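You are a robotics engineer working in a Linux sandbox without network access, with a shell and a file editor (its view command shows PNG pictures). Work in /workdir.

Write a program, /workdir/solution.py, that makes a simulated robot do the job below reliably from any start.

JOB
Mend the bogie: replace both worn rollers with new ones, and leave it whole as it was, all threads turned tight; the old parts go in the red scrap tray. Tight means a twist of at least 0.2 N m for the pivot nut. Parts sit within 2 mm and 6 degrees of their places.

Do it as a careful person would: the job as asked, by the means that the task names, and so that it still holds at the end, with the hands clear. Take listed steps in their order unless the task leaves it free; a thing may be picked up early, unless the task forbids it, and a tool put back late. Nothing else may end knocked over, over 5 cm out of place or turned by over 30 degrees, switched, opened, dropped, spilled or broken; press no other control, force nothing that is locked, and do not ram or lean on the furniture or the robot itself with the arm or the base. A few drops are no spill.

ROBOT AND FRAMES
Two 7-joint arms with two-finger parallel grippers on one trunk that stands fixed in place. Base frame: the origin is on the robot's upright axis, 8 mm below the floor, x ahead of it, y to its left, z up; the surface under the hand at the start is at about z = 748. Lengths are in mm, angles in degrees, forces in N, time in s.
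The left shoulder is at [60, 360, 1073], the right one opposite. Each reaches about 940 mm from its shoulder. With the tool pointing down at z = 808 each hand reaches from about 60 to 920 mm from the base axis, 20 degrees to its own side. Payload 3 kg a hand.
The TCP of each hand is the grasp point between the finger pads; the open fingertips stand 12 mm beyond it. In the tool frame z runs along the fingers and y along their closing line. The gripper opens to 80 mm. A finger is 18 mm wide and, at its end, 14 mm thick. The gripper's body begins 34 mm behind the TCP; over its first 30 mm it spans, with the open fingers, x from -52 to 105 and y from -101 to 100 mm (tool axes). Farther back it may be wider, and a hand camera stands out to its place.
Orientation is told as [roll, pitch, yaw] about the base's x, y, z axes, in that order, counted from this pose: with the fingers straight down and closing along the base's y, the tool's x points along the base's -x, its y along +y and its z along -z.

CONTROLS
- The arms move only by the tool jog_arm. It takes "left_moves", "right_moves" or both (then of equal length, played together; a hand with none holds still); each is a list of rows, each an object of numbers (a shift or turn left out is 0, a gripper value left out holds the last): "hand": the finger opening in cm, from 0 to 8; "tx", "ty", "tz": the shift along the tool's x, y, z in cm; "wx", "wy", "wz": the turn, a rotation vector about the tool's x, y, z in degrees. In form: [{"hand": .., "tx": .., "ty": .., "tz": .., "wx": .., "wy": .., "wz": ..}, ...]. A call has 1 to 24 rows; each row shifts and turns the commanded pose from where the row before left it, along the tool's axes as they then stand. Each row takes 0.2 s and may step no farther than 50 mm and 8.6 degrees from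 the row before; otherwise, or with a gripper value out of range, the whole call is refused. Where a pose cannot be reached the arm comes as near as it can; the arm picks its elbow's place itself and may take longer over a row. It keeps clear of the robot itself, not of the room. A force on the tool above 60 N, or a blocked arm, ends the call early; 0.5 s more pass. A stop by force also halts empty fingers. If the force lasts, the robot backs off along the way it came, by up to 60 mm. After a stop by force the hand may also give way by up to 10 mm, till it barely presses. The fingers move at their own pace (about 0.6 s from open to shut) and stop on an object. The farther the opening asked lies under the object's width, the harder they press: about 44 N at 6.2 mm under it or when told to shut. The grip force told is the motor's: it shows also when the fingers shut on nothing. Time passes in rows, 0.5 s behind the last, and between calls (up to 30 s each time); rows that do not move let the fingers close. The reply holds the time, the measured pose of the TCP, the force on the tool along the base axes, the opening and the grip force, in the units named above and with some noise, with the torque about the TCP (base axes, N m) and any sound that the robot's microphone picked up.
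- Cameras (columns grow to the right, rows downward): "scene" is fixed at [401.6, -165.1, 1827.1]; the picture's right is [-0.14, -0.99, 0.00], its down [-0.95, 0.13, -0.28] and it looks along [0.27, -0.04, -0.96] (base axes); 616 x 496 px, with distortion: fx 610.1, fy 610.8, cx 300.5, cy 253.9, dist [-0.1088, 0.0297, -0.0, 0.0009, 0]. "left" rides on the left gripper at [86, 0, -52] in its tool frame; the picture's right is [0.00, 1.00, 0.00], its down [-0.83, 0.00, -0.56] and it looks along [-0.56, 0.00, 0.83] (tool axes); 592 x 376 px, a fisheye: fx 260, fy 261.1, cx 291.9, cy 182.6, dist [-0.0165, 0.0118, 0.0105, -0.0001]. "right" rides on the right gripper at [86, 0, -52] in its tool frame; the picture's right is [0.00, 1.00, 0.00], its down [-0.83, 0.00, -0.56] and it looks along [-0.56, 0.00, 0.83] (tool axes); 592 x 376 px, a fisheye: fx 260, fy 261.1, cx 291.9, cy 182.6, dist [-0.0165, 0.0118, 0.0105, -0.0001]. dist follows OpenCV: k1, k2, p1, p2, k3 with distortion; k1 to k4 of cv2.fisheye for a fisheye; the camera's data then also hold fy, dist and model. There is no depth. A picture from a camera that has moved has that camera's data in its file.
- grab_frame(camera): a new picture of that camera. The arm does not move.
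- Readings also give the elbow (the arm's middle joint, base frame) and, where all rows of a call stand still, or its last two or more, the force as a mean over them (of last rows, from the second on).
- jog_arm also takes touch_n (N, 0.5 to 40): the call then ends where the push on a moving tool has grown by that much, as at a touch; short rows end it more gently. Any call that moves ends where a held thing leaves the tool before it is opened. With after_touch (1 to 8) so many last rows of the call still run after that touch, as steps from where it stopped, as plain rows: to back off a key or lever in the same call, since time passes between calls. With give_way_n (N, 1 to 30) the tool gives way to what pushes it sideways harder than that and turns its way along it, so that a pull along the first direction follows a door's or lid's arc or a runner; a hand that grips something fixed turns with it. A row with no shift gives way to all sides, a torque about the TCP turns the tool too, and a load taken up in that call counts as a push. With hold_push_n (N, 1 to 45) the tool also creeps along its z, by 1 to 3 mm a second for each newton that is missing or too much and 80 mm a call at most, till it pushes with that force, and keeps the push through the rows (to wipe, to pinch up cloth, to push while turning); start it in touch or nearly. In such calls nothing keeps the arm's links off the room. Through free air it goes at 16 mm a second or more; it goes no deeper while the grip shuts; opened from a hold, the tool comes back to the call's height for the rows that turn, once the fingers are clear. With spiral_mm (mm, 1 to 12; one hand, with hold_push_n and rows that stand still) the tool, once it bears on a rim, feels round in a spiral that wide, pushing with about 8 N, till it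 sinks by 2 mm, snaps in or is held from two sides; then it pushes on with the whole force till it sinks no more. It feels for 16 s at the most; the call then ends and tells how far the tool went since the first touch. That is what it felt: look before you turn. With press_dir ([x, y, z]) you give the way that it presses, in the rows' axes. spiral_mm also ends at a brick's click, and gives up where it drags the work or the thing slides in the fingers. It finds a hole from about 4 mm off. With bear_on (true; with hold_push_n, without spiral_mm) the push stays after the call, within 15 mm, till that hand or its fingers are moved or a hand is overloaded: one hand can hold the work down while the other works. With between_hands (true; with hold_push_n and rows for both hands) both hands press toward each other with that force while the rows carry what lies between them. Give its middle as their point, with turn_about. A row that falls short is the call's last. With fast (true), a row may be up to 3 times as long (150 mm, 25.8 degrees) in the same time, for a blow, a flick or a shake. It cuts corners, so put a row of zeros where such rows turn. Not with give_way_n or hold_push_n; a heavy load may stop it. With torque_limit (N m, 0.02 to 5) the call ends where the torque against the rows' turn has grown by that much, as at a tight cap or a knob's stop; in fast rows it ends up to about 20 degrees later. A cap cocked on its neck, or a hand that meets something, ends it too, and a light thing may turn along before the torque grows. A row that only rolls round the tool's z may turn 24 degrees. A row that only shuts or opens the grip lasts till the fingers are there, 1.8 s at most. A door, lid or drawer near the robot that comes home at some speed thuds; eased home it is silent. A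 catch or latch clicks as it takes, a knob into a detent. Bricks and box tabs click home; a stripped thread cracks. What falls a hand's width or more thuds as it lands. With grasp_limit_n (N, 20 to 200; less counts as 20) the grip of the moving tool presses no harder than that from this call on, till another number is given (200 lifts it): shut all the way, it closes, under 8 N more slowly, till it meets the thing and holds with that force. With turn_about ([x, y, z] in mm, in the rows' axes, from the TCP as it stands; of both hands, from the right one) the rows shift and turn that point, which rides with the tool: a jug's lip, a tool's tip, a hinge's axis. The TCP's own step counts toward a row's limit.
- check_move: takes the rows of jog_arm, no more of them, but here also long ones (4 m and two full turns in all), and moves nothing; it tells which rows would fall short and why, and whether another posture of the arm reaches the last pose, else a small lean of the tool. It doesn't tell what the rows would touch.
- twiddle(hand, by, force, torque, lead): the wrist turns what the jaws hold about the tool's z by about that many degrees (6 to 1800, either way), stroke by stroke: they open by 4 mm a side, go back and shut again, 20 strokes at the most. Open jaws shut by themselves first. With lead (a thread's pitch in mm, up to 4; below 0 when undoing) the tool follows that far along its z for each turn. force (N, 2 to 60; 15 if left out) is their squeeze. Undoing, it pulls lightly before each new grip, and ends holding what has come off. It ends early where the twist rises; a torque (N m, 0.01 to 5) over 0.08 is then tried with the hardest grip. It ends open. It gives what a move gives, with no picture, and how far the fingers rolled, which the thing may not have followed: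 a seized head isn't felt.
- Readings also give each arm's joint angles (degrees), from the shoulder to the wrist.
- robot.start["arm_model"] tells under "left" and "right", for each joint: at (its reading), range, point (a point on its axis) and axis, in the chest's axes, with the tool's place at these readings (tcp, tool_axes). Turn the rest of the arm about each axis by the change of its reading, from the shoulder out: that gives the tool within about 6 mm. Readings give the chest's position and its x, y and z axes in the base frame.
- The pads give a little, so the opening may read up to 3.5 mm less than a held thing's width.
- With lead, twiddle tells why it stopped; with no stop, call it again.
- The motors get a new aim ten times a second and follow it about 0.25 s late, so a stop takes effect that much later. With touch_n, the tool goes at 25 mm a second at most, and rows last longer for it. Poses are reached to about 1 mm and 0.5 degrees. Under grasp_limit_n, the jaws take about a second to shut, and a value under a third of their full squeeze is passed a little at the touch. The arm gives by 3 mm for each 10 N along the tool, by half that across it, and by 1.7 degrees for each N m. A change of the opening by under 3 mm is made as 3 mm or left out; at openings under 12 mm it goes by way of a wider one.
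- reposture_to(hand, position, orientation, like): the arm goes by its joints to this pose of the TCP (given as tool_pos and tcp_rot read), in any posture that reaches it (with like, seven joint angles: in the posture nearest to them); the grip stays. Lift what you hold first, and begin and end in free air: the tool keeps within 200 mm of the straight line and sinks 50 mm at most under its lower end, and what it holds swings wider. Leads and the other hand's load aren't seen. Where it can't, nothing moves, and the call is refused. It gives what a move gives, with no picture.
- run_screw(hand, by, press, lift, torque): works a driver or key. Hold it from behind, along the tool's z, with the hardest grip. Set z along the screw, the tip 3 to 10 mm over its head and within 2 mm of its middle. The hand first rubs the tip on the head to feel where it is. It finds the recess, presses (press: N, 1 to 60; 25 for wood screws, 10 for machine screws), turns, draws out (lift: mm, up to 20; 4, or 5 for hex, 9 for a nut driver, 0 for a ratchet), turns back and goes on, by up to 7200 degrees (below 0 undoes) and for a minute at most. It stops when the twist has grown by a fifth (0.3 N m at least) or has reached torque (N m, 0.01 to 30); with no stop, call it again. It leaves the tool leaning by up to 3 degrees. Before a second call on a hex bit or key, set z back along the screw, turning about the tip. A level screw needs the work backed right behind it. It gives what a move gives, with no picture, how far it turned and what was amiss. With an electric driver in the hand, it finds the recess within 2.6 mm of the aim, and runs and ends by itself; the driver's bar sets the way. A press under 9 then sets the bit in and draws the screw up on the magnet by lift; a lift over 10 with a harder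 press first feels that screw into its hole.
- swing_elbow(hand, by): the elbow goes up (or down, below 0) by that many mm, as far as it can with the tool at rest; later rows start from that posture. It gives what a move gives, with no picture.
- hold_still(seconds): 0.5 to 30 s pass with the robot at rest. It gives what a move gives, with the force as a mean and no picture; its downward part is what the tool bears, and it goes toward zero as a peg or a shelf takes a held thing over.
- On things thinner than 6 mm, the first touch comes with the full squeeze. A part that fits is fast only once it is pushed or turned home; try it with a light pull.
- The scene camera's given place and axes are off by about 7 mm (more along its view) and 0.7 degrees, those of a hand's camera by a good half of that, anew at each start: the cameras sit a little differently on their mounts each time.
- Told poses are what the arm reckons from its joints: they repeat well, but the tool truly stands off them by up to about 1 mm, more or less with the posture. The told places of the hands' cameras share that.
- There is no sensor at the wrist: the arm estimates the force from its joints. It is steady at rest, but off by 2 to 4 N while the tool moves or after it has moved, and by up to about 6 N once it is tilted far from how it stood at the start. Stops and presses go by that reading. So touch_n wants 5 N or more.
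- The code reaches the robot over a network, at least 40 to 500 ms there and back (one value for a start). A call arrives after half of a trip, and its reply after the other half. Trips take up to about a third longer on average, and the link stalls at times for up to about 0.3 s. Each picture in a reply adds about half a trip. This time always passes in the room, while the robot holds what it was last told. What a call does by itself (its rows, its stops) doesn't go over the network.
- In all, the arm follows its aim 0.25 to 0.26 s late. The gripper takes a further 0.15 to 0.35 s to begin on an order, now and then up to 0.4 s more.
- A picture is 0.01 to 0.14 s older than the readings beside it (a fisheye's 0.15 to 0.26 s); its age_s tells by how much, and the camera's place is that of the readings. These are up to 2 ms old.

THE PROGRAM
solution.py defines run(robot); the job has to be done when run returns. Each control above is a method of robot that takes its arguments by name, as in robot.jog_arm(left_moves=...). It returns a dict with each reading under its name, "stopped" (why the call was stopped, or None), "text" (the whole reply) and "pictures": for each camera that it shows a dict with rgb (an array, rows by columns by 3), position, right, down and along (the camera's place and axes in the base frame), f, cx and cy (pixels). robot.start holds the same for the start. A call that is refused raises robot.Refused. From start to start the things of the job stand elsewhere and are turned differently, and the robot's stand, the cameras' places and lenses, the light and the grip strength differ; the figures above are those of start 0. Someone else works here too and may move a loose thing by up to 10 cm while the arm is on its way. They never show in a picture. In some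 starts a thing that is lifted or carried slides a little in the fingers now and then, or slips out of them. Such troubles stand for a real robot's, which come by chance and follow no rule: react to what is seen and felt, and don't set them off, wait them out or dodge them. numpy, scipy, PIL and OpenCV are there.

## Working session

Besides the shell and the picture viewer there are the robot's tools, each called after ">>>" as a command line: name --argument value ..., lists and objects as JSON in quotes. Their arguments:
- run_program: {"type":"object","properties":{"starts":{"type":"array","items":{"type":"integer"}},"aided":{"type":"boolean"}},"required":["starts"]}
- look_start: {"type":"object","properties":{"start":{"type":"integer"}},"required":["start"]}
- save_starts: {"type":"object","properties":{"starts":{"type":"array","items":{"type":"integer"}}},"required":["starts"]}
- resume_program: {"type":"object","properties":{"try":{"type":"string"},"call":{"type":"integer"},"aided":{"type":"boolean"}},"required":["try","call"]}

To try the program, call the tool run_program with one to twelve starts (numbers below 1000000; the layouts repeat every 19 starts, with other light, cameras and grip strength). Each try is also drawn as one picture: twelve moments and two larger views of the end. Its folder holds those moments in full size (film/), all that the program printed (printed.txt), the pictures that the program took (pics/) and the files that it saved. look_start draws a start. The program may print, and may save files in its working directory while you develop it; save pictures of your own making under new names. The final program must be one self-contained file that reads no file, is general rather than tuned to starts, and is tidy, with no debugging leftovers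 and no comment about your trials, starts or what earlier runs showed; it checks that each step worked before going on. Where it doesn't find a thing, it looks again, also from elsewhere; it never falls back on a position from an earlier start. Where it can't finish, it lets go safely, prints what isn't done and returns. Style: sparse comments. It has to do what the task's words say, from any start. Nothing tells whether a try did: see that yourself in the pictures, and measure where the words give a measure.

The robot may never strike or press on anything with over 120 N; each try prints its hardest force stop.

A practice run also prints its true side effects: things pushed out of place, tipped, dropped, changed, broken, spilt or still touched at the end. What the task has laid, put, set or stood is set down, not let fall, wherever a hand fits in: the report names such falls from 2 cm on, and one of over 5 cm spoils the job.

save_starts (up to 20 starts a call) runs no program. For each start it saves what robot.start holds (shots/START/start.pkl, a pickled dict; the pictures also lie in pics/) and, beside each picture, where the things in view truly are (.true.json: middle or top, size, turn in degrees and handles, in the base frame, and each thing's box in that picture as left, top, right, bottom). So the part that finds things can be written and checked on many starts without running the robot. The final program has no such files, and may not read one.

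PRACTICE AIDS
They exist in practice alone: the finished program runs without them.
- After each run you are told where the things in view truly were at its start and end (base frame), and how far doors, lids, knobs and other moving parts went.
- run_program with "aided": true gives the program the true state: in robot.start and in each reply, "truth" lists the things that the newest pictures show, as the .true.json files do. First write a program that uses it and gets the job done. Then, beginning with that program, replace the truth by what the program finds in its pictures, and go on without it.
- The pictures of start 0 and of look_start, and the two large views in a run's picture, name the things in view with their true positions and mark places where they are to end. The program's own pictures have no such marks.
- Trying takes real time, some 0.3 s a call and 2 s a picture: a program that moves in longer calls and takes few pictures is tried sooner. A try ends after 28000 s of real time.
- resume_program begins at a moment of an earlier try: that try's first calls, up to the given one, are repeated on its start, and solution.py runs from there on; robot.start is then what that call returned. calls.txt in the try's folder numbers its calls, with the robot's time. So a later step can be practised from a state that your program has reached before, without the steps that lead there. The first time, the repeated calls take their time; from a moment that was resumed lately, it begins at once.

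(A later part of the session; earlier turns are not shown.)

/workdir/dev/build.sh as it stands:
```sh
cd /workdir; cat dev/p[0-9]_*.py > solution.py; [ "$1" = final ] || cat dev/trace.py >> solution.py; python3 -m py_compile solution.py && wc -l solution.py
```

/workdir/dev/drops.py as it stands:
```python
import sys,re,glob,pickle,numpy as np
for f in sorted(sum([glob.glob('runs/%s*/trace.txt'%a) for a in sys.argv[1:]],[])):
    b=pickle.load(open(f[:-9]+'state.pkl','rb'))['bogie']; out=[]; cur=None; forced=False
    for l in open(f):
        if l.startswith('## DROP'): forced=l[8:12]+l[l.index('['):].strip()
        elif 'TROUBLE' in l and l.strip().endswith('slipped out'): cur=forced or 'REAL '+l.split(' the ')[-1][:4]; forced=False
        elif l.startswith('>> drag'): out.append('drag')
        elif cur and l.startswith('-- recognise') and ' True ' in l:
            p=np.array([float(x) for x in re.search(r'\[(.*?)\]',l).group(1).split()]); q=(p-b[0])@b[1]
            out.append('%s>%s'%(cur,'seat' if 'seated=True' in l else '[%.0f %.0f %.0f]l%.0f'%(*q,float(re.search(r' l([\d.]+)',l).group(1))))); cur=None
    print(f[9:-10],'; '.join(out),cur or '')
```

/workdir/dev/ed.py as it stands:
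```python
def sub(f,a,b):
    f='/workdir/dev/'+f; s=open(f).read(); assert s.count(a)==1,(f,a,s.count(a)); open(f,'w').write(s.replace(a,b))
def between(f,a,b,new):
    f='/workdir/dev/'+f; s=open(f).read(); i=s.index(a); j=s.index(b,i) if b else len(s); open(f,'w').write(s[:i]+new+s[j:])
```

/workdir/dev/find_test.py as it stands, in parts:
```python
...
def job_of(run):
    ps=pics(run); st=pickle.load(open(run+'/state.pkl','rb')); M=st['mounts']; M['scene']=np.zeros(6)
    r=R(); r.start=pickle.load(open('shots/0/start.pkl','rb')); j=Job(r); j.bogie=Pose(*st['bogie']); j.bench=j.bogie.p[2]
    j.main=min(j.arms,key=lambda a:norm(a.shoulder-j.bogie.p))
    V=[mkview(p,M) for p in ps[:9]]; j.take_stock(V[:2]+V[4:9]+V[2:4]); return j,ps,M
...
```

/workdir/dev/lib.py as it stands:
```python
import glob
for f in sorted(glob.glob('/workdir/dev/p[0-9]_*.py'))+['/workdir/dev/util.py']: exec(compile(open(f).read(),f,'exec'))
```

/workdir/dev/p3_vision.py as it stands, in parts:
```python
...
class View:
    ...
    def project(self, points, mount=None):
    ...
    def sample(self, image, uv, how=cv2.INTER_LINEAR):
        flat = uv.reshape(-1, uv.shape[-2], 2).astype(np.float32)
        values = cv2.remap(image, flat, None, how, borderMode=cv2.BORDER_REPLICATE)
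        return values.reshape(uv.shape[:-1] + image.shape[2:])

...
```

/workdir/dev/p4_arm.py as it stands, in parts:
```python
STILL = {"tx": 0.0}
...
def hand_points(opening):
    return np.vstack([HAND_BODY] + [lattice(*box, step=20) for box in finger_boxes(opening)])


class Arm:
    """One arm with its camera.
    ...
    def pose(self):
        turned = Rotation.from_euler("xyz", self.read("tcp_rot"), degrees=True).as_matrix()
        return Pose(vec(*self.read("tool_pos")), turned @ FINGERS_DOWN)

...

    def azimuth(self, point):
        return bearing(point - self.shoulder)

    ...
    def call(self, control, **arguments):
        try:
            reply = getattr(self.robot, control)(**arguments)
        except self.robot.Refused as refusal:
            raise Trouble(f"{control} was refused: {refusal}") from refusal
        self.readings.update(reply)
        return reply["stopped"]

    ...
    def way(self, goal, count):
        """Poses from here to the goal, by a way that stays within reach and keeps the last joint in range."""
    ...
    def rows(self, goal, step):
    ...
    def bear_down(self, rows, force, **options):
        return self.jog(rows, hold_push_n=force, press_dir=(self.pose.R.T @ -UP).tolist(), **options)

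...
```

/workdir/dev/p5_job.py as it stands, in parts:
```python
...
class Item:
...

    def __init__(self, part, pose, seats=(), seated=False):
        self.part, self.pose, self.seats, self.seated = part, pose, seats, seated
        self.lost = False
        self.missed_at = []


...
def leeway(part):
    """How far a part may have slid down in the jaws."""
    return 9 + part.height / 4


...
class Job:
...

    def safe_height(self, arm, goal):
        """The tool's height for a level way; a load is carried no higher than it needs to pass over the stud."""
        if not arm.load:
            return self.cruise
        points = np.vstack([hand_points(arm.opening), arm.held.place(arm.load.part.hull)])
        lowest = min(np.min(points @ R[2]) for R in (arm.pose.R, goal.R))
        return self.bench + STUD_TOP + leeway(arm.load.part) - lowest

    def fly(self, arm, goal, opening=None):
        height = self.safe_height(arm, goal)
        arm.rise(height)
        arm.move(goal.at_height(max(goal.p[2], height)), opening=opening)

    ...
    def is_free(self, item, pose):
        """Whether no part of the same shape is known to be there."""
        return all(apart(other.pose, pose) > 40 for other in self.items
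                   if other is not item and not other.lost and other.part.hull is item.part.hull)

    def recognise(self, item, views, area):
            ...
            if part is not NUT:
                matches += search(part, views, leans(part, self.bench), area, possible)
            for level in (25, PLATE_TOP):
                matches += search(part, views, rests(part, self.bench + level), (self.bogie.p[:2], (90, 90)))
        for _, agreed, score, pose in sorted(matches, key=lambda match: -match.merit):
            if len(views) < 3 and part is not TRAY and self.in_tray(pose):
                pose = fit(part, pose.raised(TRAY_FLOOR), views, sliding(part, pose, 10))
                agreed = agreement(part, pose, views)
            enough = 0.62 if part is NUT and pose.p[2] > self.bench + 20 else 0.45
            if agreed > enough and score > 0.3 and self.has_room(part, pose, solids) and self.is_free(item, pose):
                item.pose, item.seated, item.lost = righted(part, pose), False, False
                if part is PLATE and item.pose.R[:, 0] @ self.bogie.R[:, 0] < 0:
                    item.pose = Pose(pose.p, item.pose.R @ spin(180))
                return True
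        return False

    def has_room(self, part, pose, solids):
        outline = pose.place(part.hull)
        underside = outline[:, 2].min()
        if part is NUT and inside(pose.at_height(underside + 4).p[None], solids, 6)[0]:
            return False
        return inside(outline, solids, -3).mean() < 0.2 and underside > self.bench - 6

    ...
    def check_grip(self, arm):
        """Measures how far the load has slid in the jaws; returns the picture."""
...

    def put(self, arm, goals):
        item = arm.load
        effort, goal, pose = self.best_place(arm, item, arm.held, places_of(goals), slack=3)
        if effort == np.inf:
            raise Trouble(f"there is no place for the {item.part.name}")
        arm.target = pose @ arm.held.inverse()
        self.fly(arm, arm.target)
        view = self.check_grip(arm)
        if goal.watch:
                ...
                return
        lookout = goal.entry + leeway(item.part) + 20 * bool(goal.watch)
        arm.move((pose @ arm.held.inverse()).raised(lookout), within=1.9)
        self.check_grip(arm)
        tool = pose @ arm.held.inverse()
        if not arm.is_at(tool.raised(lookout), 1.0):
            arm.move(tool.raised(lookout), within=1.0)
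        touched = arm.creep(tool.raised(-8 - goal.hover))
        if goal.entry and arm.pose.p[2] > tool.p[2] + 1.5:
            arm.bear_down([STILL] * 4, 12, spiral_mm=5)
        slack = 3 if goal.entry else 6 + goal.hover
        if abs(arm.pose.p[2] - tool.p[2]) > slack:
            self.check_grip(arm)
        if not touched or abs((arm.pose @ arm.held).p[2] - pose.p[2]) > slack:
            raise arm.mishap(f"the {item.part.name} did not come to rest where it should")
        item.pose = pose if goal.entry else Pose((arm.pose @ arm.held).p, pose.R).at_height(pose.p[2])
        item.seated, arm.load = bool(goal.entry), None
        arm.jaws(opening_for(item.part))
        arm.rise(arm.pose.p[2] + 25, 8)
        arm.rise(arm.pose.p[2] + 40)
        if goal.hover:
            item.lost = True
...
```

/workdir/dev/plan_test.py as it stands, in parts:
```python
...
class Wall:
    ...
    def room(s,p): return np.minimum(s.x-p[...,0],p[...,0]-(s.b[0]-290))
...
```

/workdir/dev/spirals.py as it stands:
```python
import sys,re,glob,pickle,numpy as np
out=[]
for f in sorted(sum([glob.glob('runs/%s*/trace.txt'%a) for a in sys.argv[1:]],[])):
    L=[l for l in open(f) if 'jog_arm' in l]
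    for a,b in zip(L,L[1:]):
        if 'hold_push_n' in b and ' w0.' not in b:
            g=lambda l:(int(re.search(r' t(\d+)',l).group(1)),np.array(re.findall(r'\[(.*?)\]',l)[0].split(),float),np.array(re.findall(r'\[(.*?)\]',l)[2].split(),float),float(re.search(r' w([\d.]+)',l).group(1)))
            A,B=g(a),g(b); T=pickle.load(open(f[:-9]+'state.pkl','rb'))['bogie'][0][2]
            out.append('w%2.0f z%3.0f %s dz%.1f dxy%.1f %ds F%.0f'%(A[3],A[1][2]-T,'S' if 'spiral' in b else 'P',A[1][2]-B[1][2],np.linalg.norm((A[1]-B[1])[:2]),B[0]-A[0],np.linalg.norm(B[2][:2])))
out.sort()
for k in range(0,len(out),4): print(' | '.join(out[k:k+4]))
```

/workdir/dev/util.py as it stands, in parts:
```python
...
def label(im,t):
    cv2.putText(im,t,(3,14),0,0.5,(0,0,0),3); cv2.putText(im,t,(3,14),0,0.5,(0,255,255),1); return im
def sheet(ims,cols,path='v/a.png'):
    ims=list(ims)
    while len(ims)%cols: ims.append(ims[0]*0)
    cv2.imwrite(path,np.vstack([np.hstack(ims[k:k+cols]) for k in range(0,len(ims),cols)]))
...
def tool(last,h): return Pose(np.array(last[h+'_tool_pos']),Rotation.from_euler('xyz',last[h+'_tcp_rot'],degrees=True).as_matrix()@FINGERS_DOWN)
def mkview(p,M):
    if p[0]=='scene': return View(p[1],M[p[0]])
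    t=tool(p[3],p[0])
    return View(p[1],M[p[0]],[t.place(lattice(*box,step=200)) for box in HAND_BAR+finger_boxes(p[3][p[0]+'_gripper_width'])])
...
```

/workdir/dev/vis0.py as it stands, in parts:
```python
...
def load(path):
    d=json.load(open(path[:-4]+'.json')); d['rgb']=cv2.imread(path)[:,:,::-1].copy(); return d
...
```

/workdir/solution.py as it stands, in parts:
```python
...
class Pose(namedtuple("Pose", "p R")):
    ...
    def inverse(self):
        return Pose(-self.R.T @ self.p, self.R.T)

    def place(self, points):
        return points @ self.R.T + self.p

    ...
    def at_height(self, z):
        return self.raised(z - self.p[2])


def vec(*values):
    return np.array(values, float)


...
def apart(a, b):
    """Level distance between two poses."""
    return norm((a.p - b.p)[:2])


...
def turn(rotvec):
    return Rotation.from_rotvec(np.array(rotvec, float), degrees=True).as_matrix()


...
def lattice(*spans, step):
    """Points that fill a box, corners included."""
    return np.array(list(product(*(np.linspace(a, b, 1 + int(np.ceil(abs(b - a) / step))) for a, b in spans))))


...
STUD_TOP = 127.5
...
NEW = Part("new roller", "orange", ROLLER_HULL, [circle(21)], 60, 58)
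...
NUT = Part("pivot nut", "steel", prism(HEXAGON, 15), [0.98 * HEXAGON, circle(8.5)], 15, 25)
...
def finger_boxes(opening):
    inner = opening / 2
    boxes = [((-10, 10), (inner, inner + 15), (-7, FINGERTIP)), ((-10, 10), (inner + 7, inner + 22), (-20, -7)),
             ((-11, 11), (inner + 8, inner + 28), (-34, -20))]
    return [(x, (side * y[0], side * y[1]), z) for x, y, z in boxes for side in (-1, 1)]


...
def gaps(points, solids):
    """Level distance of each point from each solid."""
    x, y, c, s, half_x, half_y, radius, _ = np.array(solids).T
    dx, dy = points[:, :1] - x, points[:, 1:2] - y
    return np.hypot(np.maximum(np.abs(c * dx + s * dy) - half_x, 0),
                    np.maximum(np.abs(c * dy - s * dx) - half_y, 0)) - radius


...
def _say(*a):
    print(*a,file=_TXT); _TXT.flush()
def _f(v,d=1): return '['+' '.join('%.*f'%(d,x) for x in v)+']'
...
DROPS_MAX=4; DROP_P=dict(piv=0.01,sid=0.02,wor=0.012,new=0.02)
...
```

```bash
cd /workdir; cat > /tmp/e.py <<'EOF'
import sys; sys.path.insert(0,'/workdir/dev')
from ed import *
sub('p4_arm.py','[lattice(*box, step=20) for box in finger_boxes(opening)]','[lattice(*box, step=10) for box in finger_boxes(opening)]')
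sub('p5_job.py','''            enough = 0.62 if part is NUT and pose.p[2] > self.bench + 20 else 0.45
            if agreed > enough and score > 0.3 and self.has_room(part, pose, solids) and self.is_free(item, pose):''',
'''            plain = agreed > 0.58 and score > 0.2 if part is NUT and len(views) > 2 else agreed > 0.45 and score > 0.3
            if plain and self.has_room(part, pose, solids) and self.is_free(item, pose):''')
between('p5_job.py','    def safe_height(','    def fly(','''    def safe_height(self, arm, goal):
        """The tool's height for a level way; a load is carried no higher than it needs to pass over things."""
        if not arm.load:
            return self.cruise
        points = np.vstack([hand_points(arm.opening), arm.held.place(arm.load.part.hull), arm.held.p])
        swept = np.vstack([pose.at_height(0).place(points) for pose in arm.way(goal, 30)])
        solids = np.array(self.solids())
        ground = np.where(gaps(swept, solids) < 20, solids[:, -1], self.bench + NEW.height).max(1)
        ground[self.map.room(swept) < 15] = self.bench + STUD_TOP
        return np.max(ground - swept[:, 2]) + leeway(arm.load.part)

''')
sub('p5_job.py','''        if goal.entry and arm.pose.p[2] > tool.p[2] + 1.5:
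            arm.bear_down([STILL] * 4, 12, spiral_mm=5)
        slack = 3 if goal.entry else 6 + goal.hover
        if abs(arm.pose.p[2] - tool.p[2]) > slack:
            self.check_grip(arm)
        if not touched or abs((arm.pose @ arm.held).p[2] - pose.p[2]) > slack:''','''        if goal.entry:
            self.press_home(arm, pose, goal.entry)
        slack = 3 if goal.entry else 6 + goal.hover
        if abs(arm.load_over(pose)) > slack:
            self.check_grip(arm)
        if not touched or abs(arm.load_over(pose)) > slack:''')
sub('p5_job.py','''    def put(self''','''    def press_home(self, arm, seat, entry):
        """Pushes the load down its pin; if it stands on the pin's end, circles till it sinks."""
        if arm.load_over(seat) > 1.5:
            arm.bear_down([STILL] * 6, 14)
        if arm.load_over(seat) > 3:
            self.check_grip(arm)
        if arm.load_over(seat) > 3:
            arm.bear_down([STILL] * 4, 12, spiral_mm=5 if arm.load_over(seat) > entry - 6 else 2)

    def put(self''')
sub('p4_arm.py','''    def azimuth(self''','''    def load_over(self, place):
        return (self.pose @ self.held).p[2] - place.p[2]

    def azimuth(self''')
EOF
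python3 /tmp/e.py
cat > dev/dropper.py <<'EOF'

# ---- development: forced drops
_rng=np.random.default_rng(); _D={'n':0}
_jog=Arm.jog
def _dj(self,rows,**o):
    j=_S['job']
    if self.load and not o and len(rows)>2 and _D['n']<DROPS_MAX:
        t=self.pose; P=[t@self.held]
        for r in rows:
            t=t@Pose(vec(*(10*r.get(k,0) for k in('tx','ty','tz'))),turn([r.get(k,0) for k in('wx','wy','wz')])); P.append(t@self.held)
        def w(k):
            q=j.bogie.inverse().place(P[k+2].p)
            return BOOST if apart(P[0],P[-1])>60 and abs(q[0])<120 and abs(q[1])<80 and apart(P[k+2],P[-1])>10 else 1
        ks=[k for k in range(min(len(rows)-1,21)) if _rng.random()<w(k)*DROP_P.get(self.load.part.name[:3],0)]
        if ks:
            k=ks[0]; rows=[dict(r) for r in rows[:k+2]]; rows[k]['hand']=min(8,self.opening/10+1.0); _D['n']+=1
            self.call('jog_arm',**{self.hand+'_moves':rows})
            s='## DROP %s %s'%(self.load.part.name,_f(j.bogie.inverse().place((self.pose@self.held).p),0)); _say(s)
            return _jog(self,[{'hand':0}])
    return _jog(self,rows,**o)
Arm.jog=_dj
_cb=Job.comb_bench
def _comb(self,item):
    if any(k[0]==item.part.name and k[1][2]<300 for k in _S if isinstance(k,tuple)): raise KeyError
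    return _cb(self,item)
Job.comb_bench=_comb
_run2=run
def run(robot):
    try: _run2(robot)
    except KeyError: print('ON THE FLOOR')
EOF
cat > dev/bdrop.sh <<'EOF'
cd /workdir; sh dev/build.sh; echo "DROPS_MAX=$1; DROP_P=dict(piv=$2,sid=$3,wor=$4,new=$5); BOOST=${6:-1}" >> solution.py; cat dev/dropper.py >> solution.py
EOF
sh dev/bdrop.sh 4 0.002 0.01 0.005 0.008 25; (cd /workdir; PYTHONPATH=dev python3 dev/plan_test.py | grep -c FAIL)
```

```text
1487 solution.py
0Traceback (most recent call last):
  File "/workdir/dev/plan_test.py", line 1, in <module>
    from lib import *
  File "/workdir/dev/lib.py", line 2, in <module>
    for f in sorted(glob.glob('/workdir/dev/p[0-9]_*.py'))+['/workdir/dev/util.py']: exec(compile(open(f).read(),f,'exec'))
                                                                                     ~~~~^^^^^^^^^^^^^^^^^^^^^^^^^^^^^^^^^^
  File "/workdir/dev/p1_geom.py", line 6, in <module>
    import cv2
ModuleNotFoundError: No module named 'cv2'
```

>>> run_program --starts '[0,13,14,15,16,17,18,20,21,23,25,27]' --aided true

```text
start 0: the program ran to its end; ended at 484 s after 172 calls; force stops 0; side effects: none; picture: runs/021_start0/film.png
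truly, at the start (base frame, mm): side plate middle [740.0, -228.0, 852.0], turned -97.0 degrees; new roller middle [660.0, -120.0, 778.0], turned -164.0 degrees; new roller middle [831.0, -90.0, 778.0], turned -111.0 degrees; pivot nut middle [740.0, -228.0, 865.0], turned -97.0 degrees; worn roller middle [745.0, -181.0, 816.0], turned -97.0 degrees; worn roller middle [734.0, -276.0, 816.0], turned -97.0 degrees; red scrap tray top [728.0, -449.0, 752.0], turned -97.0 degrees; red steel tray middle [728.0, -449.0, 766.0], turned -97.0 degrees
truly, at the end (base frame, mm): side plate middle [555.0, -187.0, 771.0], turned -157.0 degrees; new roller middle [658.0, -116.0, 778.0], turned -164.0 degrees; new roller middle [831.0, -90.0, 778.0], turned -111.0 degrees; pivot nut middle [579.0, -288.0, 756.0], turned -150.0 degrees; worn roller middle [746.0, -181.0, 816.0], turned -97.0 degrees; worn roller middle [734.0, -276.0, 816.0], turned -97.0 degrees; red scrap tray top [728.0, -449.0, 752.0], turned -97.0 degrees; red steel tray middle [728.0, -449.0, 766.0], turned -97.0 degrees
t406 TROUBLE drag no hand can get at the side plate
t424 TROUBLE drag no hand can get at the side plate
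t441 TROUBLE drag no hand can get at the side plate
t458 TROUBLE drag no hand can get at the side plate
t476 TROUBLE drag no hand can get at the side plate
t484 TROUBLE transfer the side plate could not be brought to its place (the side plate slipped out; no hand can get at the side plat
Stopped because the side plate could not be brought to its place (the side plate slipped out; no hand can get at the side plate). Not done: take off the nut and the side plate; put the worn rollers in the tray; fit the new rollers and the side plate; fit the nut and turn it tight; check the scrap tray.

start 13: the program ran to its end; ended at 352 s after 115 calls; force stops 0; side effects: lr worn on the floor; lr worn was dropped, not set down; lr worn was dropped, not set down; picture: runs/021_start13/film.png
truly, at the start (base frame, mm): side plate middle [768.0, -119.0, 839.0], turned -97.0 degrees; new roller middle [866.0, -32.0, 765.0], turned -17.0 degrees; new roller middle [710.0, 183.0, 765.0], turned -158.0 degrees; pivot nut middle [768.0, -119.0, 854.0], turned 64.0 degrees; worn roller middle [773.0, -71.0, 803.0], turned -97.0 degrees; worn roller middle [762.0, -167.0, 803.0], turned -97.0 degrees; red scrap tray top [757.0, -339.0, 739.0], turned -97.0 degrees; red steel tray middle [757.0, -339.0, 753.0], turned -97.0 degrees
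truly, at the end (base frame, mm): side plate middle [683.0, -66.0, 740.0], turned -94.0 degrees; new roller middle [866.0, -32.0, 765.0], turned -17.0 degrees; new roller middle [710.0, 183.0, 765.0], turned -158.0 degrees; pivot nut middle [583.0, -180.0, 742.0], turned 71.0 degrees; worn roller middle [1201.0, -1029.0, 24.0], turned 94.0 degrees; worn roller middle [747.0, -408.0, 768.0], turned -91.0 degrees; red scrap tray top [756.0, -343.0, 739.0], turned -96.0 degrees; red steel tray middle [756.0, -343.0, 753.0], turned -96.0 degrees; wheel leaflet middle [1044.0, -262.0, 868.0], turned -97.0 degrees
ON THE FLOOR

start 14: the program ran to its end; ended at 852 s after 369 calls; force stops 0; side effects: lr worn was dropped, not set down; picture: runs/021_start14/film.png
truly, at the start (base frame, mm): side plate middle [757.0, -96.0, 853.0], turned -94.0 degrees; new roller middle [846.0, 51.0, 779.0], turned -41.0 degrees; new roller middle [619.0, -12.0, 779.0], turned 90.0 degrees; pivot nut middle [757.0, -96.0, 869.0], turned 91.0 degrees; worn roller middle [761.0, -48.0, 817.0], turned -94.0 degrees; worn roller middle [754.0, -144.0, 817.0], turned -94.0 degrees; red scrap tray top [757.0, -316.0, 753.0], turned -94.0 degrees
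truly, at the end (base frame, mm): side plate middle [757.0, -96.0, 853.0], turned -94.0 degrees; new roller middle [761.0, -48.0, 817.0], turned -62.0 degrees; new roller middle [754.0, -143.0, 817.0], turned -50.0 degrees; pivot nut middle [757.0, -96.0, 865.0], turned -168.0 degrees; worn roller middle [761.0, -265.0, 783.0], turned -44.0 degrees; worn roller middle [753.0, -368.0, 783.0], turned 11.0 degrees; red scrap tray top [757.0, -316.0, 753.0], turned -94.0 degrees; red steel tray middle [757.0, -316.0, 767.0], turned -94.0 degrees
t481 TROUBLE follow the new roller is no longer where it was
The bogie is mended.

start 15: the program ran to its end; ended at 535 s after 193 calls; force stops 0; side effects: lr new on the floor; lr worn was dropped, not set down; picture: runs/021_start15/film.png
truly, at the start (base frame, mm): side plate middle [773.0, -78.0, 844.0], turned -91.0 degrees; new roller middle [814.0, 115.0, 770.0], turned 128.0 degrees; new roller middle [639.0, 200.0, 770.0], turned -115.0 degrees; pivot nut middle [773.0, -78.0, 859.0], turned 121.0 degrees; worn roller middle [774.0, -30.0, 808.0], turned -91.0 degrees; worn roller middle [773.0, -126.0, 808.0], turned -91.0 degrees; red scrap tray top [785.0, -298.0, 744.0], turned -91.0 degrees; red steel tray middle [785.0, -298.0, 758.0], turned -91.0 degrees
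truly, at the end (base frame, mm): side plate middle [674.0, -119.0, 745.0], turned -81.0 degrees; new roller middle [774.0, -30.0, 808.0], turned 141.0 degrees; pivot nut middle [531.0, -137.0, 747.0], turned 25.0 degrees; worn roller middle [760.0, -350.0, 774.0], turned -151.0 degrees; worn roller middle [827.0, -275.0, 772.0], turned 176.0 degrees; red scrap tray top [785.0, -300.0, 744.0], turned -91.0 degrees; red steel tray middle [785.0, -300.0, 758.0], turned -91.0 degrees; wheel leaflet middle [1050.0, -123.0, 872.0], turned -109.0 degrees
ON THE FLOOR

start 16: the program ran to its end; ended at 604 s after 215 calls; force stops 0; side effects: lr worn was dropped, not set down; lr worn was dropped, not set down; picture: runs/021_start16/film.png
truly, at the start (base frame, mm): side plate middle [780.0, -147.0, 837.0], turned -95.0 degrees; new roller middle [813.0, 127.0, 763.0], turned -104.0 degrees; new roller middle [824.0, 26.0, 763.0], turned 112.0 degrees; pivot nut middle [780.0, -147.0, 849.0], turned -95.0 degrees; worn roller middle [785.0, -99.0, 801.0], turned -95.0 degrees; worn roller middle [776.0, -195.0, 801.0], turned -95.0 degrees; red scrap tray top [774.0, -367.0, 737.0], turned -95.0 degrees
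truly, at the end (base frame, mm): side plate middle [601.0, -306.0, 738.0], turned -150.0 degrees; new roller middle [813.0, 127.0, 763.0], turned -104.0 degrees; new roller middle [828.0, 46.0, 763.0], turned 102.0 degrees; pivot nut middle [621.0, -187.0, 740.0], turned -150.0 degrees; worn roller middle [938.0, -462.0, 762.0], turned -148.0 degrees; worn roller middle [788.0, -430.0, 766.0], turned -70.0 degrees; red scrap tray top [774.0, -376.0, 737.0], turned -97.0 degrees; red steel tray middle [774.0, -376.0, 751.0], turned -97.0 degrees
t520 TROUBLE drag no hand can get at the worn roller
t539 TROUBLE drag no hand can get at the worn roller
t558 TROUBLE drag no hand can get at the worn roller
t577 TROUBLE drag no hand can get at the worn roller
t596 TROUBLE drag no hand can get at the worn roller
t600 TROUBLE transfer the worn roller could not be brought to its place (no hand can get at the worn roller; the worn roller slipped
Stopped because the worn roller could not be brought to its place (no hand can get at the worn roller; the worn roller slipped out). Not done: put the worn rollers in the tray; fit the new rollers and the side plate; fit the nut and turn it tight; check the scrap tray.

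start 17: the program ran to its end; ended at 547 s after 223 calls; force stops 0; side effects: lr plate on the floor; picture: runs/021_start17/film.png
truly, at the start (base frame, mm): side plate middle [744.0, -16.0, 844.0], turned -91.0 degrees; new roller middle [904.0, 265.0, 770.0], turned -65.0 degrees; new roller middle [724.0, 204.0, 770.0], turned -61.0 degrees; pivot nut middle [744.0, -16.0, 857.0], turned 40.0 degrees; worn roller middle [745.0, 32.0, 808.0], turned -91.0 degrees; worn roller middle [744.0, -64.0, 808.0], turned -91.0 degrees; red scrap tray top [756.0, -236.0, 744.0], turned -91.0 degrees; red steel tray middle [756.0, -236.0, 758.0], turned -91.0 degrees
truly, at the end (base frame, mm): 
t340 TROUBLE comb_bench the side plate cannot be found
t385 TROUBLE comb_bench the side plate cannot be found
t433 TROUBLE comb_bench the side plate cannot be found
t479 TROUBLE comb_bench the side plate cannot be found
t493 TROUBLE find the right arm falls short
t542 TROUBLE comb_bench the side plate cannot be found
t545 TROUBLE transfer the side plate could not be brought to its place (the side plate slipped out; the side plate cannot be found; 
Stopped because the side plate could not be brought to its place (the side plate slipped out; the side plate cannot be found; the right arm falls short). Not done: take off the nut and the side plate; put the worn rollers in the tray; fit the new rollers and the side plate; fit the nut and turn it tight; check the scrap tray.

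start 18: the program ran to its end; ended at 272 s after 69 calls; force stops 0; side effects: lr nut on the floor; picture: runs/021_start18/film.png
truly, at the start (base frame, mm): side plate middle [772.0, -219.0, 844.0], turned -95.0 degrees; new roller middle [770.0, -64.0, 770.0], turned -120.0 degrees; new roller middle [836.0, 40.0, 770.0], turned 162.0 degrees; pivot nut middle [772.0, -219.0, 858.0], turned 138.0 degrees; worn roller middle [776.0, -171.0, 808.0], turned -95.0 degrees; worn roller middle [767.0, -267.0, 808.0], turned -95.0 degrees; red scrap tray top [767.0, -439.0, 744.0], turned -95.0 degrees
truly, at the end (base frame, mm): side plate middle [772.0, -219.0, 844.0], turned -95.0 degrees; new roller middle [770.0, -64.0, 770.0], turned -120.0 degrees; new roller middle [836.0, 40.0, 770.0], turned 162.0 degrees; pivot nut middle [285.0, -1162.0, 8.0], turned -131.0 degrees; worn roller middle [776.0, -171.0, 808.0], turned -95.0 degrees; worn roller middle [767.0, -267.0, 808.0], turned -95.0 degrees; red scrap tray top [767.0, -439.0, 744.0], turned -95.0 degrees; wheel leaflet middle [1028.0, -240.0, 873.0], turned -93.0 degrees; red steel tray middle [767.0, -439.0, 758.0], turned -95.0 degrees
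ON THE FLOOR

start 20: the program ran to its end; ended at 1145 s after 569 calls; force stops 0; side effects: lr worn was dropped, not set down; picture: runs/021_start20/film.png
truly, at the start (base frame, mm): side plate middle [756.0, 94.0, 842.0], turned -85.0 degrees; new roller middle [646.0, 251.0, 768.0], turned -109.0 degrees; new roller middle [800.0, 271.0, 768.0], turned 84.0 degrees; pivot nut middle [756.0, 94.0, 854.0], turned -85.0 degrees; worn roller middle [752.0, 142.0, 806.0], turned -85.0 degrees; worn roller middle [761.0, 46.0, 806.0], turned -85.0 degrees; red scrap tray top [792.0, -124.0, 742.0], turned -85.0 degrees; red steel tray middle [792.0, -124.0, 756.0], turned -85.0 degrees
truly, at the end (base frame, mm): side plate middle [610.0, 46.0, 743.0], turned -62.0 degrees; new roller middle [646.0, 251.0, 768.0], turned -109.0 degrees; new roller middle [799.0, 284.0, 768.0], turned 99.0 degrees; pivot nut middle [681.0, 114.0, 745.0], turned -14.0 degrees; worn roller middle [985.0, 271.0, 767.0], turned -9.0 degrees; worn roller middle [799.0, -170.0, 772.0], turned -69.0 degrees; red scrap tray top [792.0, -124.0, 742.0], turned -85.0 degrees
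t614 TROUBLE drag no hand can get at the worn roller
t662 TROUBLE comb_bench the worn roller cannot be found
t832 TROUBLE comb_bench the worn roller cannot be found
t963 TROUBLE comb_bench the worn roller cannot be found
t1054 TROUBLE comb_bench the worn roller cannot be found
t1140 TROUBLE comb_bench the worn roller cannot be found
t1143 TROUBLE transfer the worn roller could not be brought to its place (the worn roller cannot be found; the worn roller slipped ou
Stopped because the worn roller could not be brought to its place (the worn roller cannot be found; the worn roller slipped out; no hand can get at the worn roller). Not done: put the worn rollers in the tray; fit the new rollers and the side plate; fit the nut and turn it tight; check the scrap tray.

start 21: the program ran to its end; ended at 1523 s after 728 calls; force stops 0; side effects: lr worn was dropped, not set down; picture: runs/021_start21/film.png
truly, at the start (base frame, mm): side plate middle [775.0, -38.0, 834.0], turned -96.0 degrees; new roller middle [699.0, 157.0, 760.0], turned 174.0 degrees; new roller middle [824.0, 199.0, 760.0], turned -71.0 degrees; pivot nut middle [775.0, -38.0, 847.0], turned -2.0 degrees; worn roller middle [781.0, 10.0, 798.0], turned -96.0 degrees; worn roller middle [770.0, -86.0, 798.0], turned -96.0 degrees; red scrap tray top [766.0, -258.0, 734.0], turned -96.0 degrees; red steel tray middle [766.0, -258.0, 748.0], turned -96.0 degrees
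truly, at the end (base frame, mm): side plate middle [562.0, -65.0, 735.0], turned -118.0 degrees; new roller middle [699.0, 157.0, 760.0], turned 174.0 degrees; new roller middle [824.0, 199.0, 760.0], turned -71.0 degrees; pivot nut middle [597.0, -99.0, 738.0], turned -167.0 degrees; worn roller middle [1015.0, -25.0, 759.0], turned 12.0 degrees; worn roller middle [770.0, -313.0, 764.0], turned -84.0 degrees; red scrap tray top [778.0, -261.0, 734.0], turned -100.0 degrees
t617 TROUBLE follow the worn roller is no longer where it was
t838 TROUBLE follow the worn roller is no longer where it was
t1060 TROUBLE follow the worn roller is no longer where it was
t1286 TROUBLE follow the worn roller is no longer where it was
t1518 TROUBLE follow the worn roller is no longer where it was
t1520 TROUBLE transfer the worn roller could not be brought to its place (the worn roller slipped out; the worn roller is no longer w
Stopped because the worn roller could not be brought to its place (the worn roller slipped out; the worn roller is no longer where it was). Not done: put the worn rollers in the tray; fit the new rollers and the side plate; fit the nut and turn it tight; check the scrap tray.

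start 23: the program ran to its end; ended at 1096 s after 477 calls; force stops 0; side effects: lr new was dropped, not set down; picture: runs/021_start23/film.png
truly, at the start (base frame, mm): side plate middle [738.0, -128.0, 835.0], turned -96.0 degrees; new roller middle [692.0, 14.0, 761.0], turned 65.0 degrees; new roller middle [812.0, 175.0, 761.0], turned 118.0 degrees; pivot nut middle [738.0, -128.0, 851.0], turned 132.0 degrees; worn roller middle [743.0, -80.0, 799.0], turned -96.0 degrees; worn roller middle [732.0, -176.0, 799.0], turned -96.0 degrees; red scrap tray top [729.0, -348.0, 735.0], turned -96.0 degrees; red steel tray middle [729.0, -348.0, 749.0], turned -96.0 degrees
truly, at the end (base frame, mm): side plate middle [738.0, -128.0, 835.0], turned -96.0 degrees; new roller middle [733.0, -176.0, 799.0], turned -174.0 degrees; new roller middle [743.0, -80.0, 799.0], turned 61.0 degrees; pivot nut middle [738.0, -128.0, 848.0], turned 47.0 degrees; worn roller middle [763.0, -415.0, 765.0], turned -171.0 degrees; worn roller middle [719.0, -332.0, 765.0], turned -33.0 degrees; red scrap tray top [729.0, -348.0, 735.0], turned -96.0 degrees; red steel tray middle [729.0, -348.0, 749.0], turned -96.0 degrees
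t552 TROUBLE follow the new roller is no longer where it was
t582 TROUBLE follow the new roller is no longer where it was
t612 TROUBLE follow the new roller is no longer where it was
t641 TROUBLE follow the new roller is no longer where it was
t741 TROUBLE follow the side plate is no longer where it was
The bogie is mended.

start 25: the program ran to its end; ended at 580 s after 188 calls; force stops 0; side effects: lr worn was dropped, not set down; picture: runs/021_start25/film.png
truly, at the start (base frame, mm): side plate middle [747.0, 51.0, 835.0], turned -86.0 degrees; new roller middle [763.0, 249.0, 761.0], turned -11.0 degrees; new roller middle [635.0, 297.0, 761.0], turned -10.0 degrees; pivot nut middle [747.0, 51.0, 849.0], turned 81.0 degrees; worn roller middle [743.0, 99.0, 799.0], turned -86.0 degrees; worn roller middle [750.0, 3.0, 799.0], turned -86.0 degrees; red scrap tray top [776.0, -167.0, 735.0], turned -86.0 degrees; red steel tray middle [776.0, -167.0, 749.0], turned -86.0 degrees
truly, at the end (base frame, mm): 
t487 TROUBLE drag no hand can get at the worn roller
t508 TROUBLE drag no hand can get at the worn roller
t528 TROUBLE drag no hand can get at the worn roller
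t550 TROUBLE drag no hand can get at the worn roller
t571 TROUBLE drag no hand can get at the worn roller
t576 TROUBLE transfer the worn roller could not be brought to its place (no hand can get at the worn roller; the worn roller slipped
Stopped because the worn roller could not be brought to its place (no hand can get at the worn roller; the worn roller slipped out). Not done: put the worn rollers in the tray; fit the new rollers and the side plate; fit the nut and turn it tight; check the scrap tray.

start 27: the program ran to its end; ended at 955 s after 377 calls; force stops 0; side effects: lr worn was dropped, not set down; picture: runs/021_start27/film.png
truly, at the start (base frame, mm): side plate middle [769.0, -121.0, 853.0], turned -93.0 degrees; new roller middle [827.0, 204.0, 779.0], turned 91.0 degrees; new roller middle [615.0, -39.0, 779.0], turned -13.0 degrees; pivot nut middle [769.0, -121.0, 869.0], turned -168.0 degrees; worn roller middle [771.0, -73.0, 817.0], turned -93.0 degrees; worn roller middle [766.0, -169.0, 817.0], turned -93.0 degrees; red scrap tray top [773.0, -341.0, 753.0], turned -93.0 degrees; red steel tray middle [773.0, -341.0, 767.0], turned -93.0 degrees
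truly, at the end (base frame, mm): side plate middle [769.0, -121.0, 853.0], turned -93.0 degrees; new roller middle [766.0, -169.0, 817.0], turned 78.0 degrees; new roller middle [771.0, -73.0, 817.0], turned 13.0 degrees; pivot nut middle [769.0, -121.0, 865.0], turned -50.0 degrees; worn roller middle [777.0, -290.0, 783.0], turned -123.0 degrees; worn roller middle [801.0, -411.0, 781.0], turned 87.0 degrees; red scrap tray top [774.0, -345.0, 753.0], turned -94.0 degrees; red steel tray middle [774.0, -345.0, 767.0], turned -94.0 degrees
The bogie is mended.
```

```bash
cd /workdir; python3 dev/drops.py 021; python3 dev/spirals.py 021; python3 dev/plan_test.py | grep -c FAIL
```

```text
start0 side[73 46 144]>[67 90 22]l87; drag; drag; drag; drag; drag; drag; drag; drag 
start13 pivo[-29 75 148]>[-25 73 7]l0; side[35 39 145]>[42 90 5]l0; worn[-72 -8 183]>[-289 -13 35]l88 worn[-7 -4 183]
start14 side[103 108 145]>[110 120 5]l0; worn[-6 -4 182]>[244 104 30]l0; worn[103 64 182]>[104 64 30]l0; worn[-32 24 182]>[-457 76 29]l90 
start15 side[-65 71 144]>[-43 99 5]l0; worn[-96 -3 182]>[-197 -57 33]l86; new [77 -7 182]>[359 -109 30]l1 new [-21 11 181]
start16 worn[-96 -4 182]>[-276 -32 37]l89; worn[48 0 106]>seat; worn[-5 -5 182]>[146 6 30]l0; worn[-83 -10 181]>[-300 -188 29]l90; drag; drag; drag; drag; drag 
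start17  side[17 52 144]
start18  pivo[-10 27 148]
start20 side[-48 64 144]>[-35 150 5]l0; worn[-275 -16 79]>[-268 -19 36]l2; worn[-35 -6 181]>[-559 -121 29]l90; drag 
start21 side[-119 79 144]>[-50 210 5]l0; worn[-49 -0 97]>seat; worn[-6 -8 183]>[-544 -125 30]l0 
start23 worn[-48 0 107]>seat; REAL worn>[-204 -3 33]l5; new [84 43 183]>[290 54 30]l0; new [92 22 182]>[107 23 30]l0; new [81 21 181]>[197 90 29]l90 
start25 pivo[5 13 147]>[73 -41 37]l90; side[-150 170 93]>[-153 174 5]l0; worn[-5 -4 182]>[153 -266 29]l90; drag; drag; drag; drag; drag 
start27 side[42 35 144]>[3 111 5]l0; worn[-48 -0 154]>seat; worn[-80 -2 182]>[-293 -49 29]l90; new [103 -9 182]>[112 -10 30]l0; drag; REAL side>[92 95 5]l0 
w24 z141 P dz5.0 dxy0.2 2s F8 | w58 z 86 P dz0.0 dxy0.4 1s F3 | w58 z110 S dz24.0 dxy0.5 9s F3 | w58 z132 P dz22.1 dxy0.3 2s F8
0
```

```bash
cd /workdir; F='s/ q\[[^]]*\]//; s/jog_arm/j/; s/ dy0.0//; s/seated=False //'; grep -E "recognise new|follow new|no longer|best_grip|DROP" runs/021_start23/trace.txt | sed -E "$F" | cut -c1-150 | tail -32 | head -26; echo; grep -B5 "falls short" runs/021_start17/trace.txt | head -6| cut -c1-150; for s in 14 20 21; do echo s$s; grep -E "recognise worn.*True" runs/021_start$s/trace.txt | sed -E "$F" | cut -c29-150 | head -9; done; grep -E "recognise worn.*True" runs/021_start25/trace.txt | tail -1
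```

```text
-- follow new roller True [667.4 77.3 760.6] y-150.1 l90.0 ag0.97 co0.87 ERR [-0.6 0.3 0.6] tilt90
-- follow new roller True [669.2 76.4 760.6] y-147.9 l90.0 ag0.74 co0.75 ERR [1.2 -0.6 0.6] tilt90
!! TROUBLE in follow : the new roller is no longer where it was
-- recognise new roller True [668.3 77.4 760.6] y30.6 l90.0 ag0.92 co0.86 ERR [0.3 0.4 0.6] tilt90
-- best_grip left [660.7 90.3 762.6] yaw -59 tilt 35
-- follow new roller True [667.4 77.6 760.6] y29.8 l90.0 ag0.98 co0.87 ERR [-0.6 0.6 0.6] tilt90
-- follow new roller True [668.9 76.3 760.6] y32.1 l90.0 ag0.74 co0.74 ERR [0.9 -0.7 0.6] tilt90
!! TROUBLE in follow : the new roller is no longer where it was
-- recognise new roller True [668.7 77.4 760.6] y30.6 l90.0 ag0.90 co0.87 ERR [0.7 0.4 0.6] tilt90
-- best_grip left [661.0 90.3 762.6] yaw -59 tilt 35
-- follow new roller True [667.6 77.2 760.6] y29.9 l90.0 ag0.96 co0.86 ERR [-0.4 0.2 0.6] tilt90
-- follow new roller True [669.2 76.4 760.6] y32.2 l90.0 ag0.75 co0.76 ERR [1.2 -0.6 0.6] tilt90
!! TROUBLE in follow : the new roller is no longer where it was
-- recognise new roller True [668.5 77.2 760.6] y30.7 l90.0 ag0.91 co0.86 ERR [0.5 0.2 0.6] tilt90
-- best_grip left [660.8 90.1 762.6] yaw -59 tilt 35
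-- follow new roller True [667.6 77.6 760.6] y29.8 l90.0 ag0.97 co0.86 ERR [-0.4 0.6 0.6] tilt90
-- follow new roller True [669.3 76.3 760.6] y32.2 l90.0 ag0.74 co0.75 ERR [1.3 -0.7 0.6] tilt90
!! TROUBLE in follow : the new roller is no longer where it was
-- recognise new roller True [668.4 77.3 760.6] y30.7 l90.0 ag0.92 co0.87 ERR [0.4 0.3 0.6] tilt90
-- best_grip left [660.7 90.2 762.6] yaw -59 tilt 35
-- follow new roller True [667.4 77.7 760.6] y29.8 l90.0 ag0.98 co0.87 ERR [-0.6 0.7 0.6] tilt90
-- follow new roller True [669.1 76.3 760.6] y32.3 l90.0 ag0.73 co0.75 ERR [1.1 -0.7 0.6] tilt90
-- follow new roller True [666.4 77.8 760.6] y27.8 l90.0 ag0.40 co0.83 ERR [-1.6 0.8 0.6] tilt90
-- follow new roller True [638.8 50.9 761.6] y-30.0 l0.0 ag1.00 co0.76 ERR [-1.2 -2.1 0.6] tilt180
-- best_grip right [638.8 50.9 779.6] yaw 60 tilt 0
-- follow new roller True [640.0 52.4 761.6] y-30.0 l0.0 ag1.00 co0.81 ERR [0.0 -0.6 0.6] tilt180

189   jog_arm t488 r [660.2 -17.5 950.3] [-0.1 -10.3 29.4] w79.7 F[-2 1 1] q[159 -48 -117 98 -53 55 30]  
190   pic#52 right 
191   jog_arm t491 r [667.5 16.9 950.8] [0.2 -9.7 -31.8] w79.7 F[-1 1 1] q[164 -78 -91 84 -88 92 99]  
192   jog_arm t492 r [667.4 17.2 950.7] [0.1 -9.7 -32.3] w79.7 F[-1 2 1] q[164 -80 -90 84 -89 93 99]  
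193   jog_arm t493 r [667.3 17.2 950.7] [0.1 -9.7 -32.8] w79.7 F[-1 2 1] q[164 -80 -90 84 -89 93 100]  
!! TROUBLE in find : the right arm falls short
s14
e [670.8 154.8 778.8] y0.0 l0.0 ag0.69 co0.63 ERR [-0.2 4.8 -0.2] tilt0
e [671.1 150.1 778.8] y-0.0 l0.0 ag0.78 co0.61 ERR [0.1 0.1 -0.2] tilt0
e [701.4 12.9 778.8] y-0.0 l0.0 ag0.82 co0.56 ERR [0.4 -1.1 -0.2] tilt0
e [649.2 -546.5 777.8] y113.6 l90.0 ag0.75 co0.71 ERR [0.2 -0.5 -0.2] tilt90
e [649.0 -546.9 777.8] y-69.8 l90.0 ag0.89 co0.70 ERR [-0.0 -0.9 -0.2] tilt90
s20
e [798.0 -170.7 773.9] y-3.3 l1.8 ag0.78 co0.74 ERR [-1.0 -0.7 1.9] tilt0
e [924.8 -451.9 766.9] y-157.4 l90.0 ag0.58 co0.63 ERR [125.8 -281.9 -5.1] tilt0
e [921.9 -449.6 766.9] y-161.1 l90.0 ag0.61 co0.63 ERR [122.9 -279.6 -5.1] tilt0
e [1160.3 -271.3 765.9] y143.7 l8.2 ag0.55 co0.36 ERR [361.3 -101.3 -6.1] tilt0
e [921.0 -456.9 766.9] y7.2 l90.0 ag0.57 co0.57 ERR [122.0 -286.9 -5.1] tilt0
e [922.0 -455.5 766.9] y10.7 l90.0 ag0.58 co0.65 ERR [123.0 -285.5 -5.1] tilt0
e [923.3 -451.2 766.9] y-164.0 l90.0 ag0.59 co0.64 ERR [124.3 -281.2 -5.1] tilt0
e [923.2 -451.3 766.9] y-161.6 l90.0 ag0.59 co0.66 ERR [124.2 -281.3 -5.1] tilt0
e [923.0 -449.1 766.9] y-157.1 l90.0 ag0.61 co0.63 ERR [124.0 -279.1 -5.1] tilt0
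s21
e seated=True [769.9 -85.4 798.7] y83.9 l0.0 ag0.80 co0.61 ERR [-0.1 0.6 0.7] tilt0
e [840.9 -592.3 760.7] y0.0 l0.0 ag0.55 co0.44 ERR [70.9 -279.3 -3.3] tilt0
e [839.8 -593.1 760.7] y0.0 l0.0 ag0.52 co0.45 ERR [69.8 -280.1 -3.3] tilt0
e [840.3 -593.0 760.7] y0.0 l0.0 ag0.55 co0.44 ERR [70.3 -280.0 -3.3] tilt0
e [839.2 -581.1 759.7] y139.6 l90.0 ag0.48 co0.43 ERR [69.2 -268.1 -4.3] tilt0
e [840.0 -591.6 760.7] y0.0 l0.0 ag0.57 co0.45 ERR [70.0 -278.6 -3.3] tilt0
e [840.4 -591.7 760.7] y0.0 l0.0 ag0.58 co0.46 ERR [70.4 -278.7 -3.3] tilt0
e [840.6 -591.5 760.7] y0.0 l0.0 ag0.55 co0.44 ERR [70.6 -278.5 -3.3] tilt0
e [839.1 -580.3 759.7] y139.0 l90.0 ag0.52 co0.43 ERR [69.1 -267.3 -4.3] tilt0
-- recognise worn roller True seated=False [997.7 225.2 760.2] y-169.2 l90.0 ag0.67 co0.80 
```

```bash
cd /workdir; cat > dev/t.py <<'EOF'
import sys; sys.path.insert(0,'dev')
from find_test import *
ims=[]
for s in (14,16,20,21,25,27):
    run='runs/021_start%d'%s
    j,ps,M=job_of(run); m=j.map
    xs,ys=(m.CORNER[k]+5*np.arange(n) for k,n in enumerate((200,320)))
    P=np.stack([*np.meshgrid(xs,ys,indexing='ij'),np.full((200,320),j.bench)],-1)
    V=[mkview(p,M) for p in ps[:2]]
    im=np.where((P[...,1]>0)[...,None],*[v.sample(np.clip(v.rgb*1.3,0,255).astype(np.uint8),v.project(P)) for v in V])[...,::-1]
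    im=cv2.resize(np.ascontiguousarray(im),None,fx=1.5,fy=1.5)
    for lv,c in ((0,(0,255,0)),(-14,(0,0,255))):
        cs=cv2.findContours(cv2.resize((m.distance>lv).astype(np.uint8),None,fx=1.5,fy=1.5),cv2.RETR_LIST,cv2.CHAIN_APPROX_NONE)[0]; cv2.drawContours(im,cs,-1,c,1)
    ims.append(label(im[::-1,::-1].copy(),str(s)))
sheet(ims,3)
EOF
python3 dev/t.py
```

```text
(no output)
```

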